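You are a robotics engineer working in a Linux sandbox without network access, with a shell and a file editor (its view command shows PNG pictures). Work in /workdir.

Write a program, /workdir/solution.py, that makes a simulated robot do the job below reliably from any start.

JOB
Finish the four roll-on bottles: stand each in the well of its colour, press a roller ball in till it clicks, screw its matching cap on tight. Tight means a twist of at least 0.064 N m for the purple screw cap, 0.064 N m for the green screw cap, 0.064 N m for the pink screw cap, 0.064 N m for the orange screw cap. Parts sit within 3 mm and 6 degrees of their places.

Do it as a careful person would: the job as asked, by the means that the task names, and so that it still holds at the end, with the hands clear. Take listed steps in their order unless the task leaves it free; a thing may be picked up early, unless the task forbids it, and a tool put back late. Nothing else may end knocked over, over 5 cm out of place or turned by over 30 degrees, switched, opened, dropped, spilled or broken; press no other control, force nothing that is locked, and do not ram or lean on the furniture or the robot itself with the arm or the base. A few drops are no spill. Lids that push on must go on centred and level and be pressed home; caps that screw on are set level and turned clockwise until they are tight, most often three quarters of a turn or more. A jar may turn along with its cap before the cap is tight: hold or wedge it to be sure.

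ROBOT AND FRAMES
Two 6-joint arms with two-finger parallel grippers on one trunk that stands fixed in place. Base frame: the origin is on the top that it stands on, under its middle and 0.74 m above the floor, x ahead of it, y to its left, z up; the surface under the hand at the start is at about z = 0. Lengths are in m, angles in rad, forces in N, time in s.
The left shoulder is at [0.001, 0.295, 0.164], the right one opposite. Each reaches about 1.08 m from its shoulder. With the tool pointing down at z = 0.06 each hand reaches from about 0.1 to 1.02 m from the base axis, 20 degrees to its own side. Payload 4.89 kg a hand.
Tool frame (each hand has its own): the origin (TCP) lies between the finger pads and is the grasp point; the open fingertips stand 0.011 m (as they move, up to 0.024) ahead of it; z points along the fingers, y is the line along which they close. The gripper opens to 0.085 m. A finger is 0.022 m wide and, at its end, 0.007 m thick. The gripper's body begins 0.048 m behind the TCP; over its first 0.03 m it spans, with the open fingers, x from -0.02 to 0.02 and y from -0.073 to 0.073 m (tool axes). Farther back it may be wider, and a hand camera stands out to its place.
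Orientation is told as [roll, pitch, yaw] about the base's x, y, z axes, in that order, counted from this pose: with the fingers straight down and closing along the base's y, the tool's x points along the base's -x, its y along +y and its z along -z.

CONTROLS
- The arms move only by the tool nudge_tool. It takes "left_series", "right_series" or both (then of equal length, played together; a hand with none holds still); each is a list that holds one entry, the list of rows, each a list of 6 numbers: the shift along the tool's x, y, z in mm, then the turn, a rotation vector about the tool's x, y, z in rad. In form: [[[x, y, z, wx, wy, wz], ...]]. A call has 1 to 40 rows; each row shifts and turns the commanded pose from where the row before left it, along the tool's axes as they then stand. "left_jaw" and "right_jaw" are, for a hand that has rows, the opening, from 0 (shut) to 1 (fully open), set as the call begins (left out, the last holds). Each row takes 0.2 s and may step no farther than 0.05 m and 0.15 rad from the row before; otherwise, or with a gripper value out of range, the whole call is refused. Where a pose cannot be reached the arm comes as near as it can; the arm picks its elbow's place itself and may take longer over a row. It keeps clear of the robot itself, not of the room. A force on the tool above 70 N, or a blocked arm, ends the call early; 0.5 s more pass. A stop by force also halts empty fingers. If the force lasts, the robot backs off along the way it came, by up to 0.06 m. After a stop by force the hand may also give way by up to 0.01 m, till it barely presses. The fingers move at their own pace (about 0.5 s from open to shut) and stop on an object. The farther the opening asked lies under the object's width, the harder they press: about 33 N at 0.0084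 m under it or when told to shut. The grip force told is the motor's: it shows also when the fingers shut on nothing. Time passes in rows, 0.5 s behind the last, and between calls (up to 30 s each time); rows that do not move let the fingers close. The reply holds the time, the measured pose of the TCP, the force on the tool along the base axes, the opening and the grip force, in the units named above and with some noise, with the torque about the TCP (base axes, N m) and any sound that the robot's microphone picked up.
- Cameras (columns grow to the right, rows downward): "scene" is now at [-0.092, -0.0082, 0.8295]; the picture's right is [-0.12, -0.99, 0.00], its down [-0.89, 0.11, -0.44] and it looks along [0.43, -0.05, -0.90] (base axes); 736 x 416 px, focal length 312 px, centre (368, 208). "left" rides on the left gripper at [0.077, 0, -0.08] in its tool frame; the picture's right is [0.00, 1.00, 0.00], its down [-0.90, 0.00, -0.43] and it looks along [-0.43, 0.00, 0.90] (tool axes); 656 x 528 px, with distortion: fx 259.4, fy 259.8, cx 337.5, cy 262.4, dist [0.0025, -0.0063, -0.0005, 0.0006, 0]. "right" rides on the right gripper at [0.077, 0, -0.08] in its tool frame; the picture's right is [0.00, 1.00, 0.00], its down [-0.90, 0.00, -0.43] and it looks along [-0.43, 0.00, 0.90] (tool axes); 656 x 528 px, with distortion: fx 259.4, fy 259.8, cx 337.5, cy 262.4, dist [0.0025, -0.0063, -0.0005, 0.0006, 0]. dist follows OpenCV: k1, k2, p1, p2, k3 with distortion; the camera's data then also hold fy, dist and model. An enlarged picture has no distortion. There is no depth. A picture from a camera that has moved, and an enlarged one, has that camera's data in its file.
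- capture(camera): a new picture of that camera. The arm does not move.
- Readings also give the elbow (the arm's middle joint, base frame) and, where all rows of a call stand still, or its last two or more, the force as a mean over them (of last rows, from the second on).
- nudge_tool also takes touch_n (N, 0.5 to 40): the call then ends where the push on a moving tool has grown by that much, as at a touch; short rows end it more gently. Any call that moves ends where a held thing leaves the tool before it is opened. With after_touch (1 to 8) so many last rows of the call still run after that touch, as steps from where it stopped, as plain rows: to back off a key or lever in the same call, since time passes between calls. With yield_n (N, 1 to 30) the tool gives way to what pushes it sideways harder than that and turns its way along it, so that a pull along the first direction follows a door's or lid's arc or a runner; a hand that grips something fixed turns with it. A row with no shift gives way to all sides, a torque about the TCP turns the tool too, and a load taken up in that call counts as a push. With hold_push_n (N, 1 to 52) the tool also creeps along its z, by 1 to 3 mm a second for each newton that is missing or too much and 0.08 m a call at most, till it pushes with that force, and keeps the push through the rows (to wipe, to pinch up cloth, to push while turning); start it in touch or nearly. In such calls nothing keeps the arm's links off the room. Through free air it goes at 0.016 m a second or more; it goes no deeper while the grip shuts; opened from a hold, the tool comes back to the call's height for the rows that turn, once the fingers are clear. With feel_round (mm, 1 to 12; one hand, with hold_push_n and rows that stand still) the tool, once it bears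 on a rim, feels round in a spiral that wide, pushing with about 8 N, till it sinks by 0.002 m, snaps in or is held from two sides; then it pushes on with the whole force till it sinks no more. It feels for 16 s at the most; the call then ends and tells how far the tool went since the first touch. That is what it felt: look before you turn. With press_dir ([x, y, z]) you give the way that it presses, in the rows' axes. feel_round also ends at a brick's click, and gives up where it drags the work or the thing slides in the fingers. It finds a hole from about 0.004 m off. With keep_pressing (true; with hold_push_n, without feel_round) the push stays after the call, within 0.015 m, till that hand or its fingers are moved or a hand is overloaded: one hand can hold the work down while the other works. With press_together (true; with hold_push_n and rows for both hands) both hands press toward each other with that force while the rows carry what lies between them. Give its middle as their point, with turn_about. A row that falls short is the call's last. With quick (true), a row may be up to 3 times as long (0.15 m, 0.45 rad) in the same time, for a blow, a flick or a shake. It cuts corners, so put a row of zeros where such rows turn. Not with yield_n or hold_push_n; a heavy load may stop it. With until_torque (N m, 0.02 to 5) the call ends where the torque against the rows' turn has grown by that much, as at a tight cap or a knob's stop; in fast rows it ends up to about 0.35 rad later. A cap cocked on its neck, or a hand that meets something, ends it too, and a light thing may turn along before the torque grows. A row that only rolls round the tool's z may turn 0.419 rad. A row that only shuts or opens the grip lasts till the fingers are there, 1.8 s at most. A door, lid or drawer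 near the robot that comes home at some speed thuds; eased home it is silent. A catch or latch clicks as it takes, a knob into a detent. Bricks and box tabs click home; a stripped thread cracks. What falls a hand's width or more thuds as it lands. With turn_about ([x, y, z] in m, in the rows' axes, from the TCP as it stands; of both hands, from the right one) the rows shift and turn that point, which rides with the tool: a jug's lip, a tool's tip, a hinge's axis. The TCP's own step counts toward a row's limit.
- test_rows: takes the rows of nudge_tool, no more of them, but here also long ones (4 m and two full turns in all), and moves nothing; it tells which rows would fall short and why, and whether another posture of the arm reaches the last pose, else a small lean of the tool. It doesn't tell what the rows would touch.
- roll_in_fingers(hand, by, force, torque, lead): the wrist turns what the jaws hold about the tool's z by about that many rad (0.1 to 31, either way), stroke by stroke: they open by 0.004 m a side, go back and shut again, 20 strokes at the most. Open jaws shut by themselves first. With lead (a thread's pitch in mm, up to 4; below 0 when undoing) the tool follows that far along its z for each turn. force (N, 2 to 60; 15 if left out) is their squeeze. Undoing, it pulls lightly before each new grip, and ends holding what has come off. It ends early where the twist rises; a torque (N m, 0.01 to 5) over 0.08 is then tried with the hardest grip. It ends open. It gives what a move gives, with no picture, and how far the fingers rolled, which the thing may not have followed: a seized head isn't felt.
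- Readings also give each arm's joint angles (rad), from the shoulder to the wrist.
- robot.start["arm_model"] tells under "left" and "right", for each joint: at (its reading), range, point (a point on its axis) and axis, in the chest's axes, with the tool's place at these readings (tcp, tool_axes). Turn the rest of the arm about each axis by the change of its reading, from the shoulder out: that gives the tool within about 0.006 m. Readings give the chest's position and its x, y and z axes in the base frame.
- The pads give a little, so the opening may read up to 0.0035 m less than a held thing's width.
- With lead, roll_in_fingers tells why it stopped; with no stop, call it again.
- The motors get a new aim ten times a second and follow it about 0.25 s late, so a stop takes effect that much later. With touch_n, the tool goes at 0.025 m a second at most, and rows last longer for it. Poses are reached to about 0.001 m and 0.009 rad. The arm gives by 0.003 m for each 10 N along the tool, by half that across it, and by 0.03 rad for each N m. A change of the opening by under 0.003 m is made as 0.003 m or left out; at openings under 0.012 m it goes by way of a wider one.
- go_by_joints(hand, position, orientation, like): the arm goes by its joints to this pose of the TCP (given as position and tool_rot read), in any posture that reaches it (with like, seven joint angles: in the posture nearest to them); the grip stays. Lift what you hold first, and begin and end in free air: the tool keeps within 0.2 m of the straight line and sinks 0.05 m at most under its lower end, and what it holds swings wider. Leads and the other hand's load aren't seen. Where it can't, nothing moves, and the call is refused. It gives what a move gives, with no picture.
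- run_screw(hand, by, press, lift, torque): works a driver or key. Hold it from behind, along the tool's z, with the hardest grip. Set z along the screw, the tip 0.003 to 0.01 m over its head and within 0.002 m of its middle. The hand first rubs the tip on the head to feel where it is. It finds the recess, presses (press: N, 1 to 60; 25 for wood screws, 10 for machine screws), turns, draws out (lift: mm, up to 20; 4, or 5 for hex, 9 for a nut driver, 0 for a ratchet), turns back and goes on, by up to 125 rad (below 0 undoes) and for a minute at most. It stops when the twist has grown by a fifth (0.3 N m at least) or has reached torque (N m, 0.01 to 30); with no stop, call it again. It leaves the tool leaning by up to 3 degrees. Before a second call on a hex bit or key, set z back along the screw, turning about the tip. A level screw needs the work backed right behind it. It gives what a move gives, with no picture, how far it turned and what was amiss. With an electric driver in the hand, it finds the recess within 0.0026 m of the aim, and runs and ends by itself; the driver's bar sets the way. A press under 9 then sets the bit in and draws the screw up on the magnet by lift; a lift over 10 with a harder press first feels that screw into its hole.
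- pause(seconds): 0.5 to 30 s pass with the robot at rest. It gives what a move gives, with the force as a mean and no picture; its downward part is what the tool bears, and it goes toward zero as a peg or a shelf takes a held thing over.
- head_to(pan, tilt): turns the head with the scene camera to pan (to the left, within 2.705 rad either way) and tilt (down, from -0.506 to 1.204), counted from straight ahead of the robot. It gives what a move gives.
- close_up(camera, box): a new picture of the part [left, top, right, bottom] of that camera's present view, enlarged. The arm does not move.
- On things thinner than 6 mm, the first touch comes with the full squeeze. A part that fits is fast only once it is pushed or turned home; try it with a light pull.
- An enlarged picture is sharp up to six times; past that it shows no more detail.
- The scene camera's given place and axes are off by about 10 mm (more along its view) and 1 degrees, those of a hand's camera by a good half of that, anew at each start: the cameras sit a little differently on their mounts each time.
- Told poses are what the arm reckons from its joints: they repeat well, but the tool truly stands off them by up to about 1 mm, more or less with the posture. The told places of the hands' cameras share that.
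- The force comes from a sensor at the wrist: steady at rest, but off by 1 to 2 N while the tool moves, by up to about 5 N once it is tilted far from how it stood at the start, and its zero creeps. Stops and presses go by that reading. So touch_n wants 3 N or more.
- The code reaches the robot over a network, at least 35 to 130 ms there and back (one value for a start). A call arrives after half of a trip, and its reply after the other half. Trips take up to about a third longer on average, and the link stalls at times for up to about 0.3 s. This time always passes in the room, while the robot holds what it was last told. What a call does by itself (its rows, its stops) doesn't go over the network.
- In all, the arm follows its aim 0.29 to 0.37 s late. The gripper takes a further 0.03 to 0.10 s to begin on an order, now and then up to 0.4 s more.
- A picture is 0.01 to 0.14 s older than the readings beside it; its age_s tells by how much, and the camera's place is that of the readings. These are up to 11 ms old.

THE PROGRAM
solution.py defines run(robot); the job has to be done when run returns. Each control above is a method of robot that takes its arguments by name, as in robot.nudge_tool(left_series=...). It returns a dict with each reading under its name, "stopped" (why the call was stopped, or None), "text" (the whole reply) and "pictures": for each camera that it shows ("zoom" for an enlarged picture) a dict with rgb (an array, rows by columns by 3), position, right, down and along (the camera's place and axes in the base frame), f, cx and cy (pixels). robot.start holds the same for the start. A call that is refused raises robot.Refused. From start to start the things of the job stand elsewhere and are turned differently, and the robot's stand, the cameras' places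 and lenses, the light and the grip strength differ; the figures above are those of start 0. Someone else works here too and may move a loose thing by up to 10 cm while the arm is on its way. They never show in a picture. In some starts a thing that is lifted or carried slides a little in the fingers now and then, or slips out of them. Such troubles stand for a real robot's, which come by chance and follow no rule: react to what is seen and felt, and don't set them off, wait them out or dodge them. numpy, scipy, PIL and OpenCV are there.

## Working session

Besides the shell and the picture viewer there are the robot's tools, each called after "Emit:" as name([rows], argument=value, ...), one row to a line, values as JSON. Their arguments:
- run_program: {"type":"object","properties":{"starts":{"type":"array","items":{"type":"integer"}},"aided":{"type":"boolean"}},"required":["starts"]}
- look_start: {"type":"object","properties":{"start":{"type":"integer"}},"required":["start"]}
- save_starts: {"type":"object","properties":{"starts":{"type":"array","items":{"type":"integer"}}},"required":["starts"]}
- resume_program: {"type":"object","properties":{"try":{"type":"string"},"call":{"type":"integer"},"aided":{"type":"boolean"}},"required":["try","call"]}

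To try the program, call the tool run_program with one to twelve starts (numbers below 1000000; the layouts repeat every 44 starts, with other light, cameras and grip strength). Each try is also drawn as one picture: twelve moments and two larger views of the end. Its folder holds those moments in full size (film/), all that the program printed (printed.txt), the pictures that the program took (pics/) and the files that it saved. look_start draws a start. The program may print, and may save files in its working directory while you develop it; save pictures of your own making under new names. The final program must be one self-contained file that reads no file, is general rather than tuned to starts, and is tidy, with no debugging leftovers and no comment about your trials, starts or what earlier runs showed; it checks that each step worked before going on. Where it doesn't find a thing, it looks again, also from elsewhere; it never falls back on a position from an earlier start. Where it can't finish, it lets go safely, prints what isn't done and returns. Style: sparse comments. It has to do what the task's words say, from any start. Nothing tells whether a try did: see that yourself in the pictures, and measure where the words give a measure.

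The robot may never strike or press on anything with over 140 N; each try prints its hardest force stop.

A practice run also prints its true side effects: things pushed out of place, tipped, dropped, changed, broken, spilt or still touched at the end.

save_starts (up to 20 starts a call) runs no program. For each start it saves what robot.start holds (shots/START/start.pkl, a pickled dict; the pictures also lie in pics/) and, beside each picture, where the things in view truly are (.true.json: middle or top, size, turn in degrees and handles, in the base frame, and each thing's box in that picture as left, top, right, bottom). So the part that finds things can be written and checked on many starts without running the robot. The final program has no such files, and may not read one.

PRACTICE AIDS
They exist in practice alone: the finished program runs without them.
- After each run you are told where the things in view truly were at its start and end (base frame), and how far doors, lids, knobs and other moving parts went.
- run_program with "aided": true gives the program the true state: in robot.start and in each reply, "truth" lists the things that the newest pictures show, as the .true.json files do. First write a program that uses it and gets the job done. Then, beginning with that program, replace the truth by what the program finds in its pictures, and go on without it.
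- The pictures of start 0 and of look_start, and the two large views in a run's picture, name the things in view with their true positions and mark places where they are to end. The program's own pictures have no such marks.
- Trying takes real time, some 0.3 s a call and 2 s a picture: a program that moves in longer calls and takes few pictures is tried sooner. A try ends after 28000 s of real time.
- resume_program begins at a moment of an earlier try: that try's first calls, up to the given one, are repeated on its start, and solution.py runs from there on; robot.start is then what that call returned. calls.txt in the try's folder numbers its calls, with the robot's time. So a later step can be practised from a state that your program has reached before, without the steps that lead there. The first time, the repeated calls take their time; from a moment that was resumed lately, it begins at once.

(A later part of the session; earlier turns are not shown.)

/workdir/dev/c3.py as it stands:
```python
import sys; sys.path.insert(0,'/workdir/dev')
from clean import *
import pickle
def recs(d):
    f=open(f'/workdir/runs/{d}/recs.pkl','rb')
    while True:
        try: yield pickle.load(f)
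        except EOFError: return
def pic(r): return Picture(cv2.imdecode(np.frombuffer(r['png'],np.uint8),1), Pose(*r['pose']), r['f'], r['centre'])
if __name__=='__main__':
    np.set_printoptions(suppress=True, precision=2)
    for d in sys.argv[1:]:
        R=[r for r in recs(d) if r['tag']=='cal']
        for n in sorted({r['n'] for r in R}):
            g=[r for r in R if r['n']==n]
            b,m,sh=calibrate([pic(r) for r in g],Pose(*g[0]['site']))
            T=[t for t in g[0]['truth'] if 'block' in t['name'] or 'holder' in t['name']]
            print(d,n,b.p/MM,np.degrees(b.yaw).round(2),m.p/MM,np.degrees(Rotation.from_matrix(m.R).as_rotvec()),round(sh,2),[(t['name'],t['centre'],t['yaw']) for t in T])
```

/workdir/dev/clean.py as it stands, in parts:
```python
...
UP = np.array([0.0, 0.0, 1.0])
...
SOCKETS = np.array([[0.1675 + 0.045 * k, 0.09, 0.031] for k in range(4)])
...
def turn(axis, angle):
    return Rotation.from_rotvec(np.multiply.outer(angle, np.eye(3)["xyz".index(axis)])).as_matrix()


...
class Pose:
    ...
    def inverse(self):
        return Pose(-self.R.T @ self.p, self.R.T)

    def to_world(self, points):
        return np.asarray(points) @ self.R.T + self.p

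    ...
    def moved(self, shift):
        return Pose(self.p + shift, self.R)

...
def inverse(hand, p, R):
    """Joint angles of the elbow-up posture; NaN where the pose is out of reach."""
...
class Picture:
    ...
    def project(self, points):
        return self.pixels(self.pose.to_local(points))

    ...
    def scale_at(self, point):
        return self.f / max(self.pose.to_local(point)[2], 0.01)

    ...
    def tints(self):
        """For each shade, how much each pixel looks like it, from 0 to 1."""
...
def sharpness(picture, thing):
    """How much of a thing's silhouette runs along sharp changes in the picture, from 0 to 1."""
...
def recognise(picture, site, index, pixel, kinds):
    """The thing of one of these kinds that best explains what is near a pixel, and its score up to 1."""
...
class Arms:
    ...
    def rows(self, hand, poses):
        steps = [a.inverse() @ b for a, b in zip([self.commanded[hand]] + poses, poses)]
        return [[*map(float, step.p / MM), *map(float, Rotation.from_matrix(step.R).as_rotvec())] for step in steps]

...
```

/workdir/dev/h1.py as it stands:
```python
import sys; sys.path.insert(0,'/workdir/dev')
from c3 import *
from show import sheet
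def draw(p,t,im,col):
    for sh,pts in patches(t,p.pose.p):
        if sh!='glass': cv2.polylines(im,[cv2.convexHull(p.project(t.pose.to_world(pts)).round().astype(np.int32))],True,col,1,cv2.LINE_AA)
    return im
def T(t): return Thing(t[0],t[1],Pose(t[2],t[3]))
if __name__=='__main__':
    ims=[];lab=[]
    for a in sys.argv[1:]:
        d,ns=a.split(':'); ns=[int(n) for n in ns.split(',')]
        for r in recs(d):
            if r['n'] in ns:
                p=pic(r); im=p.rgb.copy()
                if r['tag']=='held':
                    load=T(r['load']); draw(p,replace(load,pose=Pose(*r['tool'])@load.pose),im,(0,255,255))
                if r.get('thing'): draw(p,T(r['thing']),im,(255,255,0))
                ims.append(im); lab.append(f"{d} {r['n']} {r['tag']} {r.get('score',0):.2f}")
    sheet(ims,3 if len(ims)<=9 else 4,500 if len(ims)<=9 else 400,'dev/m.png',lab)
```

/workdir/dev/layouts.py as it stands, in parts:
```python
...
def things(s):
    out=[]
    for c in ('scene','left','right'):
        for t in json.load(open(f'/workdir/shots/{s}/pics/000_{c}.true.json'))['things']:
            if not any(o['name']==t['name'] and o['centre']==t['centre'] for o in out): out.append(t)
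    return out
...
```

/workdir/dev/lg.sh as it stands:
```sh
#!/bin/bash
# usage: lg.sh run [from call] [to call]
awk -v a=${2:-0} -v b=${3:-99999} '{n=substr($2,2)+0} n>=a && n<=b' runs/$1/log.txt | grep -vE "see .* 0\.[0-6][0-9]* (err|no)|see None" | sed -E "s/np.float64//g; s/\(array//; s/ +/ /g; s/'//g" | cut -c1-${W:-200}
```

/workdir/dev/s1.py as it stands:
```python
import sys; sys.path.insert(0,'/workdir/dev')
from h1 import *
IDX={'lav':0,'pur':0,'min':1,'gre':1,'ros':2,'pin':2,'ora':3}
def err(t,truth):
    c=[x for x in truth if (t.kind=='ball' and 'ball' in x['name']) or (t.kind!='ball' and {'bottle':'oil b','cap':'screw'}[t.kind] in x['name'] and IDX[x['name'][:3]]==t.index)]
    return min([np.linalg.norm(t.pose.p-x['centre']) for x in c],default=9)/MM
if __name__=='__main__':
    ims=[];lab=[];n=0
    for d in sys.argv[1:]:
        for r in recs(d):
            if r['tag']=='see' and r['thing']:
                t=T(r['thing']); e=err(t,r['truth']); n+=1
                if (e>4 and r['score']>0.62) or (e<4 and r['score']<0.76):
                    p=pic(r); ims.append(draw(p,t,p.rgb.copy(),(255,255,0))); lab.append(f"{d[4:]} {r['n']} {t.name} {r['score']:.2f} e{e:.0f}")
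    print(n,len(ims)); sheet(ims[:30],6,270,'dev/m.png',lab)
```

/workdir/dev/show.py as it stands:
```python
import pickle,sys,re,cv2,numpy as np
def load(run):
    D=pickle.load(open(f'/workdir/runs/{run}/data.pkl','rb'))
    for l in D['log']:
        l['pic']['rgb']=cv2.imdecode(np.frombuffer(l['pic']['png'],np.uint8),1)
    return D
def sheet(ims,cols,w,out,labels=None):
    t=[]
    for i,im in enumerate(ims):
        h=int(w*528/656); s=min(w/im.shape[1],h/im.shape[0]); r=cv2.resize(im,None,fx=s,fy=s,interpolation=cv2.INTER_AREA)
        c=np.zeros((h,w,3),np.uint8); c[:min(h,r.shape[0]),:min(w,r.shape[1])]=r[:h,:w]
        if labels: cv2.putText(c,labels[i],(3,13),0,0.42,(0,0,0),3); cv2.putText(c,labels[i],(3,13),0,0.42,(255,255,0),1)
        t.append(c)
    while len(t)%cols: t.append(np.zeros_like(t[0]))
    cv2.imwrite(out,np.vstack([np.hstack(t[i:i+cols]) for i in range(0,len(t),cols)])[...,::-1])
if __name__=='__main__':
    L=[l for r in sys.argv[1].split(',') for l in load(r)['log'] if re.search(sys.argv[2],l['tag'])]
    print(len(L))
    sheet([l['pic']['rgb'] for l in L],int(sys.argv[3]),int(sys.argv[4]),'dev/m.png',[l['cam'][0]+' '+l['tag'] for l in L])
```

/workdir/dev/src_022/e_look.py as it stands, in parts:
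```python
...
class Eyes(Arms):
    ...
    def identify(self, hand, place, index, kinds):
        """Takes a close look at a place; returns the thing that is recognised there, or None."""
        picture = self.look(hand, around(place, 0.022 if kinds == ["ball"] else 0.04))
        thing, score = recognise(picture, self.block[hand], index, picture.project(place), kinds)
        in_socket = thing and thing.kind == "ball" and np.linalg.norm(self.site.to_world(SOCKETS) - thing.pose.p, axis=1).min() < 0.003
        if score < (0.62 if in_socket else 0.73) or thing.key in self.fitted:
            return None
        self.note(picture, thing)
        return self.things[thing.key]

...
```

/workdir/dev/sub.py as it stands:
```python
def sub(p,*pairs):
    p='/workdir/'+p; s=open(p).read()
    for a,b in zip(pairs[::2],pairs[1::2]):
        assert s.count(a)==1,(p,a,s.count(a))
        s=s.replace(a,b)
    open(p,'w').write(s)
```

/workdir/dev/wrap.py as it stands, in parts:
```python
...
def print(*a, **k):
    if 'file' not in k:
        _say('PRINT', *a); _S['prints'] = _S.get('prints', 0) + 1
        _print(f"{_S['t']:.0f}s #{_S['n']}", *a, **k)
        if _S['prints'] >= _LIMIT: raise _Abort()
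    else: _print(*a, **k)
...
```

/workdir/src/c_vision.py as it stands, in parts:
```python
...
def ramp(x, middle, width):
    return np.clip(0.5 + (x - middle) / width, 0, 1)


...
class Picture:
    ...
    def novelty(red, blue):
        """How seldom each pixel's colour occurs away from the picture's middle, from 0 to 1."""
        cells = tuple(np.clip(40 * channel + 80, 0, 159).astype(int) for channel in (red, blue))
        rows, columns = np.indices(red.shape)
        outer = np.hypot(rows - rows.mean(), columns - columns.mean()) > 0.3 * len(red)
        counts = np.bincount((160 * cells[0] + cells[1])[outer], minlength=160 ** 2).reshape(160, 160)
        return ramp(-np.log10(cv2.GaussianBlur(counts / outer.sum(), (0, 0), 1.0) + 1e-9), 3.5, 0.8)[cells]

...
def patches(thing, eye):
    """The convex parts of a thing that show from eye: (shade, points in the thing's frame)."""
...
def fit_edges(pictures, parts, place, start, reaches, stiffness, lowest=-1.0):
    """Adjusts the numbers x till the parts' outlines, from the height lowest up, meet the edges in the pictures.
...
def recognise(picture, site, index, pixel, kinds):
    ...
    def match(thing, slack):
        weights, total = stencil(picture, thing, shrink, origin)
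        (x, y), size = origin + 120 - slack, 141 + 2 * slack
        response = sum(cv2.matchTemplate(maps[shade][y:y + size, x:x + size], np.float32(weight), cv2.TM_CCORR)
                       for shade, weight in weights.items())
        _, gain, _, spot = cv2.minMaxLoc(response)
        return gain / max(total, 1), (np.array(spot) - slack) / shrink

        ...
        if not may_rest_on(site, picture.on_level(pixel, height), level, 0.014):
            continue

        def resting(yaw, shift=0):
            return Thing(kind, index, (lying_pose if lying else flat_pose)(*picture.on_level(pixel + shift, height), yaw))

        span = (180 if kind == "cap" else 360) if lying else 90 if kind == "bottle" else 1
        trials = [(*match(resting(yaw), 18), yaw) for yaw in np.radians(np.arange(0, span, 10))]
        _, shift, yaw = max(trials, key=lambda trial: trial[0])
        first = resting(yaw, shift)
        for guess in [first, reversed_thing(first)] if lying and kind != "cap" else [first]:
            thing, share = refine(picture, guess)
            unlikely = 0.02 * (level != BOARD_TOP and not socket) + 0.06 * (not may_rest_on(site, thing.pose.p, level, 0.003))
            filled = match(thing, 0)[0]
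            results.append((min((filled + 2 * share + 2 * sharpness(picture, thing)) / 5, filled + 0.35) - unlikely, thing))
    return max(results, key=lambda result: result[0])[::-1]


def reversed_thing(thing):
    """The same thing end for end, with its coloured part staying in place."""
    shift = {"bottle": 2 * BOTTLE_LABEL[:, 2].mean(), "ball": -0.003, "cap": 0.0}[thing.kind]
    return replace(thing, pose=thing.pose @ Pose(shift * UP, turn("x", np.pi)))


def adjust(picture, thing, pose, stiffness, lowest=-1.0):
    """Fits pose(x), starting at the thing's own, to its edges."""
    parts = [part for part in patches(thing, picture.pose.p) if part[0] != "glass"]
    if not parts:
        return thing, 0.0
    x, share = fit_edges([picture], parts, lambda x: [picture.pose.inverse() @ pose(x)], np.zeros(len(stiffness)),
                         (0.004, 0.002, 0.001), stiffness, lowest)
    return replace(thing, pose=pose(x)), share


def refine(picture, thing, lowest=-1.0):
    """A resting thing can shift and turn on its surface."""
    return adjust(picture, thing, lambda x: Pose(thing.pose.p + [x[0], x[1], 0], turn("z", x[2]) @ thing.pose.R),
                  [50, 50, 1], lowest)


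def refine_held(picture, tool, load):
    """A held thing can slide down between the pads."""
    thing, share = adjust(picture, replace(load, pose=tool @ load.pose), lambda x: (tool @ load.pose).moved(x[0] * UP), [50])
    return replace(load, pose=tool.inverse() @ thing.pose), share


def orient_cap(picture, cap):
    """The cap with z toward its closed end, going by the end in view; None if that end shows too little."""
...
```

View /workdir/dev/m.png

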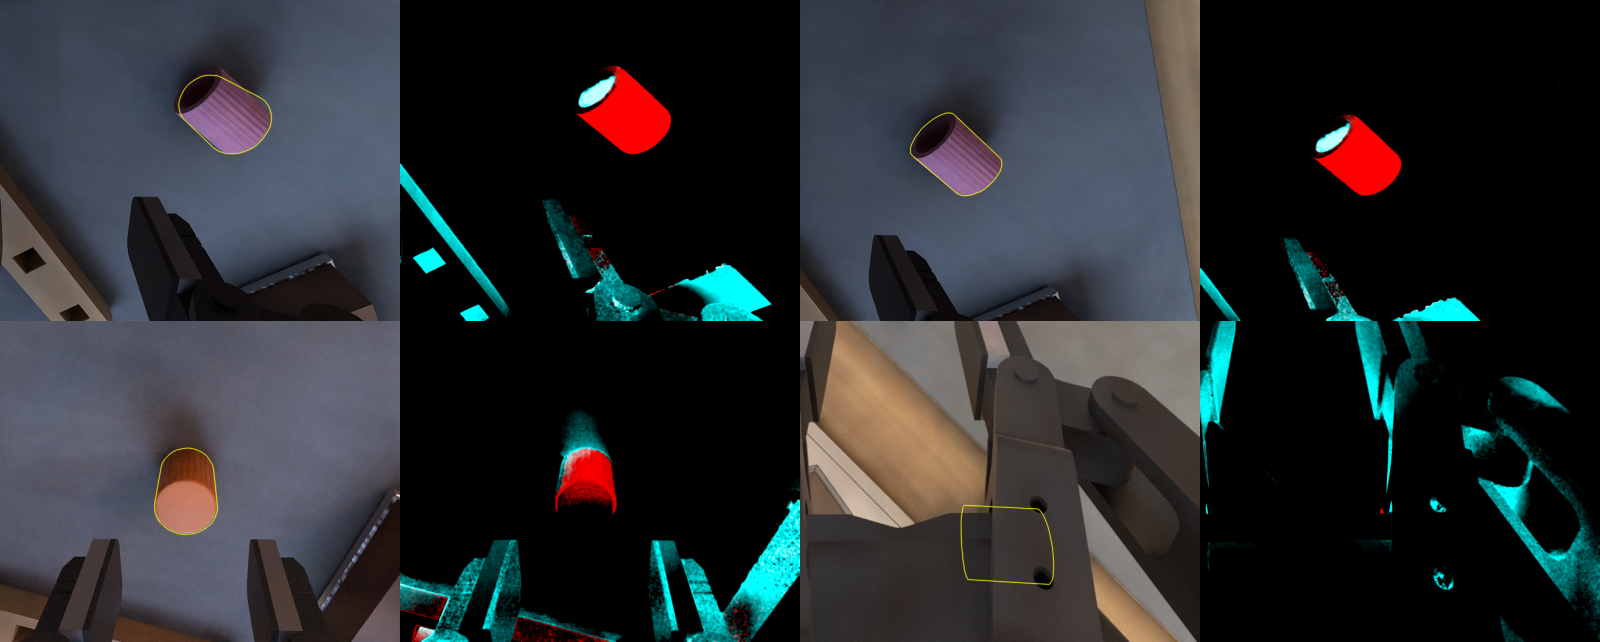

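```bash
cd /workdir && dev/lg.sh 022_start6 345 365; grep -h "held\|lowered" runs/022_start*/log.txt | sed -E 's/ +/ /g' | awk '/lowered/{print prev, "=>", $NF} /held/{prev=$4" "$5" "$7" "$8" "$9" "$10" "$11" "$12" "$13" "$14" "$15}' | grep ball | cut -c1-100 | head -40 | awk '{print $NF}' | tr '\n' ' '; grep -A8 "press_ball" runs/022_start1/log.txt | head -24 | sed -E 's/ +/ /g' | cut -c1-190
```

```text
 433.6 #346 bring_home (cap, 1)
 436.0 #350 view left True [-141.1 110.7 24. ]
 436.0 #351 see (green cap, lying) 0.95 err [ 0.4 0.2 -0. ] tilt 90
 436.0 #351 plan green cap lying tip left cost 1.3 down -0.79 cpu 0.1
 438.6 #357 PRINT green cap: it is no longer where it was
 438.6 #357 empty_hands
 438.6 #357 search [(cap, 1)]
 442.2 #359 view left True [-140.1 111.3 0. ]
 442.2 #361 see (green cap, lying) 0.82 err [-0.6 -0.4 0. ] tilt 89
 446.2 #365 view left True [-261.9 173.1 12. ]
1.0 1.0 1.4 1.0 1.8 1.4 1.1 1.3 0.9 0.9 1.5 1.3 1.1 1.3 1.3 1.1 1.1 1.3 1.5 1.3 1.4 1.6 1.7 1.8 1.2 1.2 1.5 1.1 1.1 1.4 1.3 2.5  242.7 #194 press_ball left
 245.2 #197 held roller ball shift [-0. 0. 0.3] deg 0.0 share 0.68 prior err [-0.8 -0.7 -0.3] tilt 0 fit err [-0.8 -0.7 -0.6] tilt 0
 245.2 #198 seated purple bottle [0.5 0.2 0. ] 0.1 0.81 err [ 0.3 -0.7 -0.5] tilt 0
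 250.0 #200 l 15 {'touch_n': 6} [297.9 68.9 123.8] F [-0.8, 0.0, 0.8] Tz -0.01 w 0.014 ['stopped in row 14 (left hand): the force on the tool changed by as much as was asked; the ']
 250.0 #200 lowered to 1.0
 252.2 #201 l 7 {} [298.5 68.7 123.2] F [-5.1, 1.3, 22.7] Tz -0.01 w 0.014 []
 253.7 #202 l 4 {} [298.5 68.1 121.6] F [-6.3, 1.9, 28.2] Tz 0.02 w 0.014 ['heard: snap']
 257.8 #205 bring_home ('ball', 1)
 257.8 #205 plan roller ball upright seat left cost 1.2 down -1.0 cpu 0.1
--
 267.7 #214 press_ball left
 270.3 #217 held roller ball shift [-0. 0. -0.5] deg 0.0 share 0.61 prior err [-1.3 0.4 -0. ] tilt 0 fit err [-1.3 0.4 0.5] tilt 0
 270.3 #218 seated green bottle [ 0.4 -0.1 0. ] 0.1 0.88 err [ 0.1 0.1 -0.5] tilt 0
 275.2 #220 l 15 {'touch_n': 6} [293.2 12.4 123.3] F [-0.2, 0.5, 0.6] Tz -0.02 w 0.014 ['stopped in row 14 (left hand): the force on the tool changed by as much as was asked; the ']
 275.2 #220 lowered to 1.0
 277.3 #221 l 7 {} [293.6 11.9 122. ] F [-4.3, 3.2, 20.1] Tz -0.01 w 0.014 ['heard: snap']
 281.3 #224 bring_home ('ball', 2)
 281.3 #224 plan roller ball upright seat left cost 1.2 down -1.0 cpu 0.0
 283.9 #228 see ('roller ball', 'upright') 0.77 err [-0.6 0.2 0. ] tilt 0
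--
 291.3 #233 press_ball left
 293.6 #236 held roller ball shift [-0. -0. -0.4] deg 0.0 share 0.3 prior err [-0. -0.3 -0.3] tilt 1 fit err [-0. -0.3 0.1] tilt 1
 293.6 #237 seated pink bottle [0.4 0.1 0. ] 0.0 0.97 err [ 0.1 -0.5 -0.5] tilt 0
 298.4 #239 l 15 {'touch_n': 6} [289.4 -42.9 123.3] F [-0.5, 0.9, 0.3] Tz -0.01 w 0.014 ['stopped in row 14 (left hand): the force on the tool changed by as much as was asked; the ']
```

```bash
cd /workdir && grep -E "#35[0-8] " runs/022_start6/log.txt | cut -c1-150; sed -n '350,360p' runs/022_start6/calls.txt | cut -c1-200; python3 - <<'EOF'
import sys; sys.path.insert(0,'/workdir/dev')
from h1 import *
ims=[];lab=[]
for r in recs('022_start6'):
    if 349<=r['n']<=361: ims.append(pic(r).rgb); lab.append(f"{r['n']} {r['tag']}")
sheet(ims,4,400,'dev/m.png',lab)
EOF
```

```text
 436.0 #350   view left True [-141.1  110.7   24. ]
 436.0 #351   see ('green cap', 'lying') 0.95 err [ 0.4  0.2 -0. ] tilt 90
 436.0 #351   plan green cap lying tip left cost 1.3 down -0.79 cpu 0.1
 438.6 #355   see ('green cap', 'lying') 0.39 err [ -6.  -37.2  -0. ] tilt 90
 438.6 #357   see ('green bottle', 'lying') 0.14 err [175.5 198.6 -47.5] tilt 0
 438.6 #357 PRINT green cap: it is no longer where it was
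 438.6 #357 empty_hands
 438.6 #357 search [('cap', 1)]
350 436.0 s nudge_tool
351 436.1 s close_up
352 436.7 s test_rows
353 438.6 s nudge_tool
354 438.6 s close_up
355 438.8 s close_up
356 439.2 s close_up
357 439.3 s close_up
358 439.7 s test_rows
359 442.2 s nudge_tool
360 442.2 s close_up
```

View /workdir/dev/m.png

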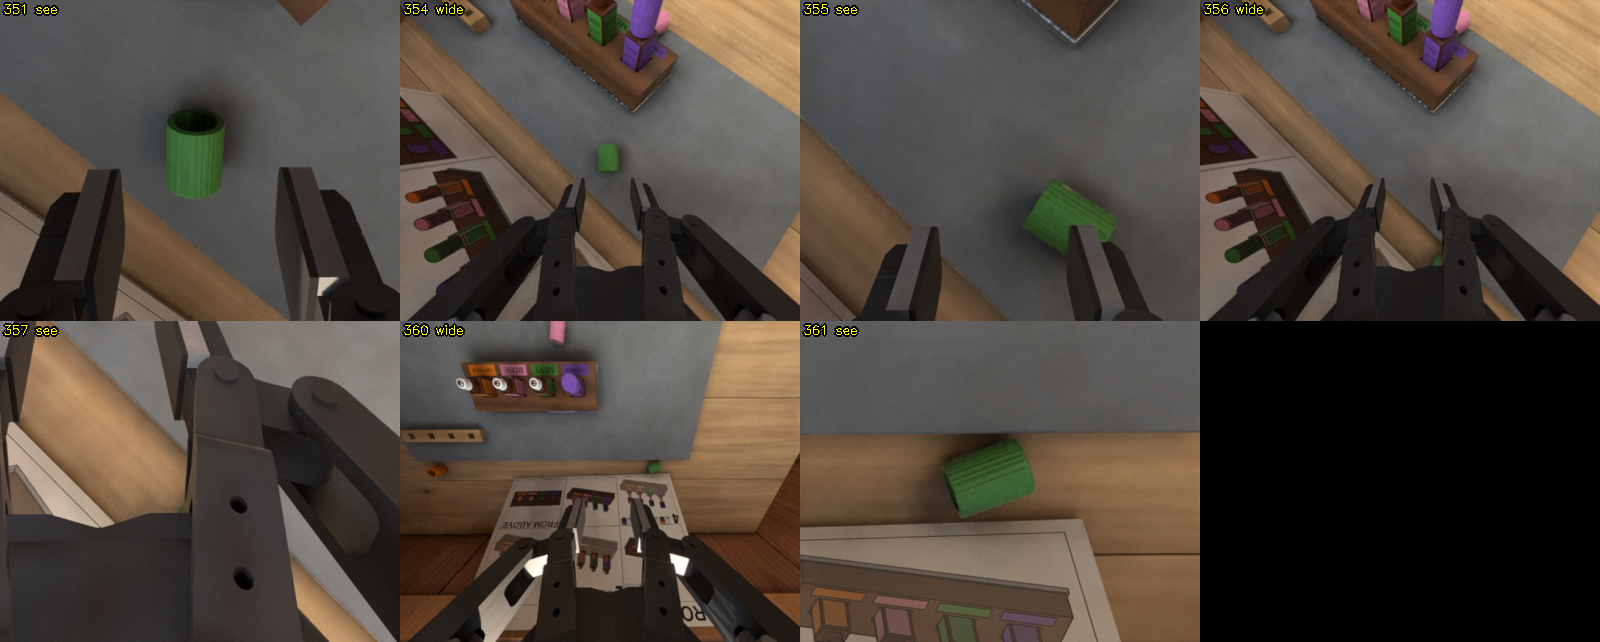

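```bash
cd /workdir && grep -h " seated" runs/02[02]_start*/log.txt | sed -E 's/\[[^]]*\]/X/g' | awk '{print $8}' | sort -n | head -12 | tr '\n' ' '; echo; grep -h " seated" runs/02[02]_start*/log.txt | wc -l;  grep -h " seated" runs/02[02]_start*/log.txt | awk '{print}' | sed -E 's/ +/ /g' | awk '{for(i=1;i<=NF;i++) if($i=="err") print $(i-1), $0}' | sort -n | head -8 | cut -c1-120; grep -A16 "screw_cap" runs/022_start1/log.txt | head -18 | sed -E 's/ +/ /g' | cut -c1-170; for s in 1 5 10 8 9; do grep "until_torque" runs/022_start$s/log.txt | sed -E 's/.*\} \[ *[-0-9.]+ +[-0-9.]+ +([0-9.]+) *\] F \[[^,]*, [^,]*, ([^]]*)\] Tz ([^ ]*).*/\1,\2,\3/' | tr '\n' ' '; echo; done
```

```text
0.59 0.75 0.8 0.8 0.81 0.81 0.81 0.81 0.83 0.84 0.84 0.84 
112
0.59  59.8 #68 seated purple bottle [ 0.1 -0.6 0. ] 0.3 0.59 err [ 0.8 -1. -0.5] tilt 0
0.75  141.8 #158 seated pink bottle [1.7 0.5 0. ] 0.3 0.75 err [ 1.7 0.8 -0.5] tilt 0
0.8  293.3 #247 seated purple bottle [ 0.5 -0.4 0. ] 0.6 0.8 err [ 0.8 -0.2 -0.5] tilt 0
0.8  469.0 #329 seated green bottle [ 0.6 -0.8 0. ] 0.4 0.8 err [-0.4 -0.2 -0.5] tilt 0
0.81  119.8 #119 seated orange bottle [0.2 0.5 0. ] 0.3 0.81 err [ 0.2 0.4 -0.5] tilt 0
0.81  164.9 #159 seated pink bottle [ 0.8 -0.3 0. ] 2.3 0.81 err [ 1.4 -1.1 -0.5] tilt 0
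0.81  245.2 #198 seated purple bottle [0.5 0.2 0. ] 0.1 0.81 err [ 0.3 -0.7 -0.5] tilt 0
0.81  391.6 #303 seated purple bottle [-0.2 0.4 0. ] 0.0 0.81 err [ 0.6 -0.5 -0.5] tilt 0
 381.6 #298 screw_cap left
 391.6 #302 held purple cap shift [0. 0. 0.4] deg 0.0 share 0.39 prior err [-0.8 -0.1 -0.5] tilt 0 fit err [-0.8 -0.1 -0.9] tilt 0
 391.6 #303 seated purple bottle [-0.2 0.4 0. ] 0.0 0.81 err [ 0.6 -0.5 -0.5] tilt 0
 397.3 #305 l 22 {'touch_n': 4} [296.8 69.7 122.8] F [-1.1, 0.2, 0.2] Tz -0.01 w 0.0236 ['stopped in row 18 (left hand): the force on the tool changed by as much as was a
 397.3 #305 lowered to 5.5
 407.9 #310 l 22 {'until_torque': 0.12} [296.3 69.2 118.7] F [-0.4, -1.0, -0.7] Tz 0.01 w 0.0236 []
 419.9 #315 l 22 {'until_torque': 0.12} [296.4 69.3 116.9] F [-0.4, -0.5, -0.7] Tz 0.0 w 0.024 []
 428.7 #320 l 22 {'until_torque': 0.12} [296.9 69.1 118.1] F [0.7, 0.7, -0.8] Tz -0.12 w 0.0236 ['stopped in row 8 (left hand): the torque grew by the amount asked; the c
 430.6 #321 l 6 {} [297. 68.9 118.1] F [-0.1, 0.2, -0.5] Tz 0.31 w 0.024 []
 433.3 #323 bring_home ('cap', 1)
 433.3 #323 plan green cap lying shift left cost 1.2 down -1.0 cpu 0.2
 433.3 #323 NO ROUTE left [ 366.2 -425.1 85.1] 0.3
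 439.0 #329 see ('green cap', 'lying') 0.78 err [ 0.8 -0.3 0. ] tilt 90
 439.0 #329 plan green cap lying shift left cost -1.2 down -1.0 cpu 0.2
 444.0 #332 l 12 {'touch_n': 7} [ 367.7 -425.5 30.1] F [-0.3, 0.0, -0.7] Tz -0.02 w 0.0396 []
 446.6 #334 put_down left shift
 448.3 #336 NO ROUTE left [ 254.8 -312.3 92. ] 0.1
--
118.7,-0.7,0.01 116.9,-0.7,0.0 118.1,-0.8,-0.12 118.4,-1.0,0.0 115.5,-0.9,0.0 117.4,-1.0,-0.13 118.4,-0.2,0.0 116.,0.3,0.01 117.6,0.4,-0.13 118.7,0.1,0.0 116.5,0.3,-0.01 117.5,0.5,-0.13 
118.5,0.5,0.01 116.8,0.1,0.01 117.3,-0.7,-0.1 118.9,0.4,0.01 117.1,0.5,0.02 118.2,0.6,-0.13 118.5,0.2,0.02 116.7,0.1,0.02 117.5,-0.2,-0.08 118.1,0.4,0.03 116.1,0.5,-0.01 117.1,0.5,-0.12 
118.7,-0.2,0.02 116.,-0.6,0.03 117.3,-1.0,-0.13 118.2,0.0,0.01 116.3,0.0,0.03 117.6,0.0,-0.12 118.9,-0.5,0.0 116.3,-0.2,0.0 117.9,0.0,-0.12 118.1,-0.5,0.01 115.9,-0.4,0.03 118.,-0.3,-0.11 
118.6,0.1,0.03 116.8,0.4,0.03 117.3,0.5,-0.09 118.6,0.6,0.02 115.8,0.5,0.02 117.2,1.1,-0.1 118.5,0.1,0.03 116.2,0.6,0.03 117.8,0.4,-0.1 
```

```bash
cd /workdir && for s in 1 5 10 8 9 4 7; do grep -A1 "torque grew" runs/022_start$s/log.txt | grep -v "^--" | sed -E 's/.*Tz ([^ ]*) .*/\1/' | tr '\n' ' '; echo; done; grep "torque grew" runs/022_start1/log.txt | head -1; sed -n '318,323p' runs/022_start1/calls.txt; ls runs/022_start1; grep -h heard runs/02[02]_start*/log.txt | sed -E 's/.*(heard[^]]*).*/\1/' | sort | uniq -c
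```

```text
-0.12 0.31 -0.13 0.14 -0.13 0.33 -0.13 0.36 
-0.1 0.29 -0.13 0.25 -0.08 0.27 -0.12 0.49 
-0.13 0.17 -0.12 0.26 -0.12 0.3 -0.11 0.33 
-0.09 0.46 -0.1 0.52 -0.1 0.38 

-0.12 0.49 -0.09 0.42 -0.02 0.32 
-0.12 0.31 -0.11 0.25 -0.11 0.24 
 428.7 #320     l 22 {'until_torque': 0.12} [296.9  69.1 118.1] F [0.7, 0.7, -0.8] Tz -0.12 w 0.0236 ['stopped in row 8 (left hand): the torque grew by the amount asked; the commanded pose is n']
318 425.4 s nudge_tool
319 426.5 s nudge_tool
320 428.7 s nudge_tool
321 430.6 s nudge_tool
322 431.8 s nudge_tool
323 433.3 s nudge_tool
calls.txt
film
film.png
log.txt
pics
printed.txt
recs.pkl
solution.py
     40 heard: snap'
```

```bash
cd /workdir && cat > /tmp/p3.py <<'EOF'
import sys; sys.path.insert(0,'/workdir/dev')
from sub import sub
sub('src/c_vision.py',
'''        outer = np.hypot(rows - rows.mean(), columns - columns.mean()) > 0.3 * len(red)
        counts = np.bincount((160 * cells[0] + cells[1])[outer], minlength=160 ** 2).reshape(160, 160)
        return ramp(-np.log10(cv2.GaussianBlur(counts / outer.sum(), (0, 0), 1.0) + 1e-9), 3.5, 0.8)[cells]''',
'''        ring = np.abs(np.hypot(rows - rows.mean(), columns - columns.mean()) / len(red) - 0.28) < 0.04
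        counts = np.bincount((160 * cells[0] + cells[1])[ring], minlength=160 ** 2).reshape(160, 160)
        return ramp(-np.log10(cv2.GaussianBlur(counts / ring.sum(), (0, 0), 1.0) + 1e-9), 3.2, 0.8)[cells]''',
'''occurs away from the picture's middle''','''occurs in a ring round the picture's middle''',
'''        _, shift, yaw = max(trials, key=lambda trial: trial[0])
        first = resting(yaw, shift)
        for guess in [first, reversed_thing(first)] if lying and kind != "cap" else [first]:
''','''        guesses = [resting(yaw, shift) for _, shift, yaw in sorted(trials, key=lambda trial: -trial[0])[:5:2]]
        for guess in [guesses[0], reversed_thing(guesses[0])] if lying and kind == "bottle" else guesses + [
                reversed_thing(guess) for guess in guesses if lying and kind == "ball"]:
''',
'''            filled = match(thing, 0)[0]
''','''            filled = match(thing, 0)[0] + 0.3 * (kind == "ball")
''',
'''def adjust(picture, thing, pose, stiffness, lowest=-1.0):
    """Fits pose(x), starting at the thing's own, to its edges."""
    parts = [part for part in patches(thing, picture.pose.p) if part[0] != "glass"]
    if not parts:
        return thing, 0.0
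    x, share = fit_edges([picture], parts, lambda x: [picture.pose.inverse() @ pose(x)], np.zeros(len(stiffness)),
                         (0.004, 0.002, 0.001), stiffness, lowest)
    return replace(thing, pose=pose(x)), share


def refine(picture, thing, lowest=-1.0):
    """A resting thing can shift and turn on its surface."""
    return adjust(picture, thing, lambda x: Pose(thing.pose.p + [x[0], x[1], 0], turn("z", x[2]) @ thing.pose.R),
                  [50, 50, 1], lowest)


def refine_held(picture, tool, load):
    """A held thing can slide down between the pads."""
    thing, share = adjust(picture, replace(load, pose=tool @ load.pose), lambda x: (tool @ load.pose).moved(x[0] * UP), [50])
    return replace(load, pose=tool.inverse() @ thing.pose), share
''','''def refine(picture, thing, lowest=-1.0):
    """Shifts and turns a thing on its surface till it fits its edges; also returns the share that fits."""
    parts = [part for part in patches(thing, picture.pose.p) if part[0] != "glass"]
    if not parts:
        return thing, 0.0

    def pose(x):
        return Pose(thing.pose.p + [x[0], x[1], 0], turn("z", x[2]) @ thing.pose.R)

    x, share = fit_edges([picture], parts, lambda x: [picture.pose.inverse() @ pose(x)], np.zeros(3),
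                         (0.004, 0.002, 0.001), [50, 50, 1], lowest)
    return replace(thing, pose=pose(x)), share
''')
sub('src/e_look.py',
'''        in_socket = thing and thing.kind == "ball" and np.linalg.norm(self.site.to_world(SOCKETS) - thing.pose.p, axis=1).min() < 0.003
        if score < (0.62 if in_socket else 0.73) or thing.key in self.fitted:
            return None
''','''        if thing is None or thing.key in self.fitted:
            return None
        known = self.things.get(thing.key)
        is_expected = known and np.linalg.norm(known.pose.p - thing.pose.p) < 0.005 and (
            abs(known.pose.R[2, 2]) > 0.7) == (abs(thing.pose.R[2, 2]) > 0.7)
        if score < (0.62 if is_expected else 0.76 if known else 0.7):
            return None
''')
EOF
python3 /tmp/p3.py && dev/build.sh && python3 dev/s2.py $(cd runs; ls -d 022* 020* 021* 2>/dev/null)
```

```text
1551 dev/clean.py
469 122
bottle 0 true [0.81, 0.85, 0.85, 0.85, 0.86, 0.86] 29 maxerr 1.7 false [0.92]
bottle 1 true [0.72, 0.72, 0.74, 0.74, 0.75, 0.75] 31 maxerr 3.8 false [0.74]
bottle 2 true [0.77, 0.82, 0.84, 0.85, 0.85, 0.85] 29 maxerr 2.1 false [0.62, 0.61, 0.6, 0.58, 0.58]
bottle 3 true [0.84, 0.84, 0.85, 0.85, 0.87, 0.87] 26 maxerr 2.0 false []
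cap 0 true [0.81, 0.82, 0.83, 0.85, 0.85, 0.85] 55 maxerr 2.5 false [0.56, 0.53]
cap 1 true [0.79, 0.8, 0.81, 0.82, 0.83, 0.86] 42 maxerr 2.4 false [0.93, 0.57, 0.54, 0.53, 0.52]
cap 2 true [0.82, 0.84, 0.86, 0.87, 0.88, 0.89] 34 maxerr 1.8 false [0.74, 0.7, 0.62, 0.5, 0.43]
cap 3 true [0.62, 0.75, 0.81, 0.81, 0.84, 0.85] 76 maxerr 3.8 false [0.61, 0.61, 0.58, 0.56, 0.5]
ball 0 true [0.81, 0.82, 0.82, 0.83, 0.83, 0.84] 40 maxerr 1.4 false [0.7, 0.54, 0.53, 0.51, 0.5]
14
```

View /workdir/dev/m.png

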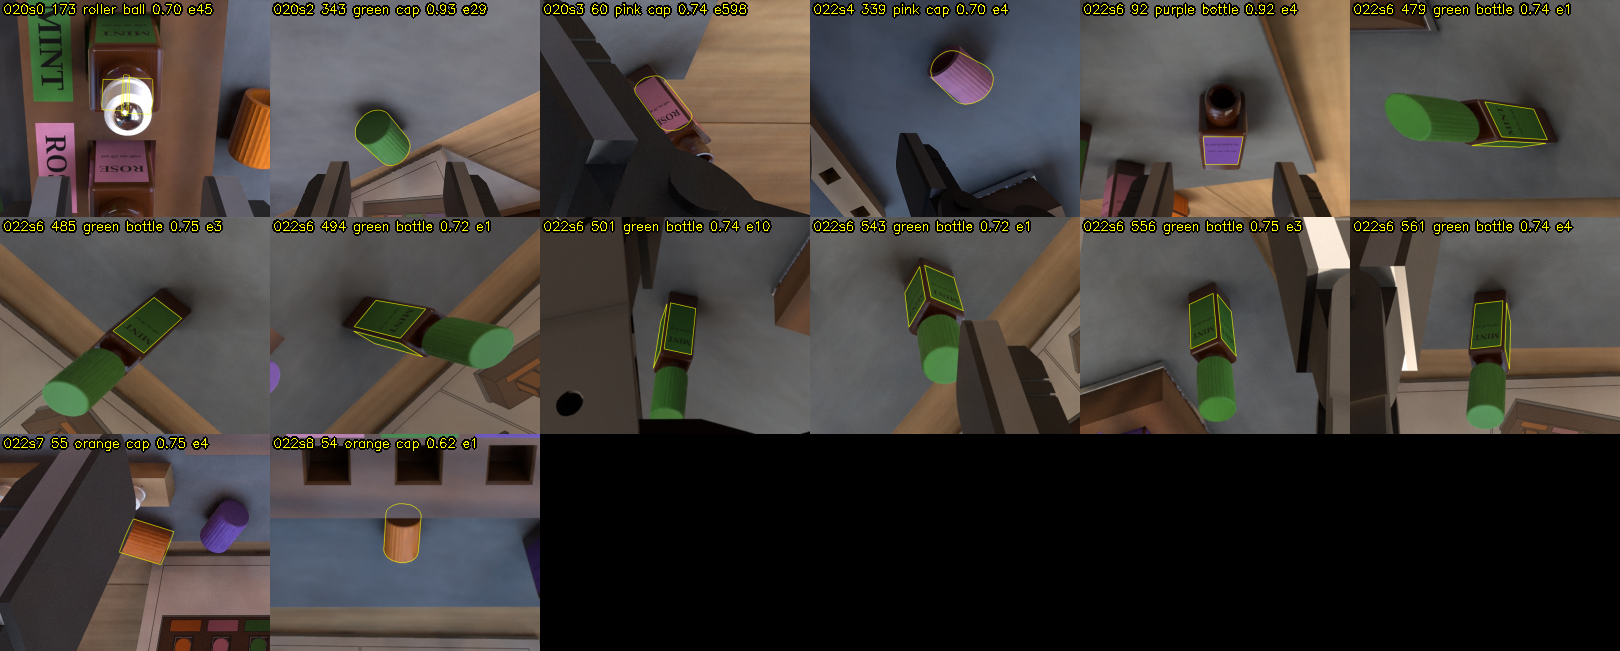

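```bash
cd /workdir && cat > dev/s4.py <<'EOF'
import sys,os,time; sys.path.insert(0,'/workdir/dev')
from s1 import *
import clean
ims=[];lab=[]
for a in sys.argv[1:]:
  d,ns=a.split(':')
  for r in recs(d):
    if r['tag']=='see' and str(r['n']) in ns.split(','):
        p=pic(r); old=clean.refine; L=[]
        def rf(picture,thing,lowest=-1):
            o=old(picture,thing,lowest); L.append((thing,)+o); return o
        clean.refine=rf; t,sc=recognise(p,Pose(*r['site']),r['index'],r['pixel'],r['kinds']); clean.refine=old
        c=p.project(t.pose.p).astype(int); h=int(p.scale_at(t.pose.p)*(0.05 if t.kind=='bottle' else 0.028)); crop=lambda im: np.pad(im,((h,h),(h,h),(0,0)))[c[1]:c[1]+2*h,c[0]:c[0]+2*h]
        ims.append(crop(np.uint8(255*np.dstack([p.tints[t.tint],p.tints['glass'],p.tints['glass']]).clip(0,1)))); lab.append(f'{a} {sc:.2f}')
        for g,th,sh in L:
            if th.kind==t.kind:
                ims.append(crop(draw(p,th,draw(p,g,p.rgb.copy(),(0,255,255)),(255,255,0)))); lab.append(f"{th.attitude} z{th.pose.p[2]*1000:.0f} {sh:.2f} {sharpness(p,th):.2f} e{err(th,r['truth']):.1f}")
        print([ (x['name'],x['centre'],x['tilt'],x['yaw']) for x in r['truth'] if np.linalg.norm(t.pose.p-x['centre'])<0.02])
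sheet(ims,5,320,'dev/m.png',lab)
EOF
python3 dev/s4.py 022_start4:339
```

```text
[('pink screw cap', [0.211, -0.201, 0.024], 90, 13.0)]
```

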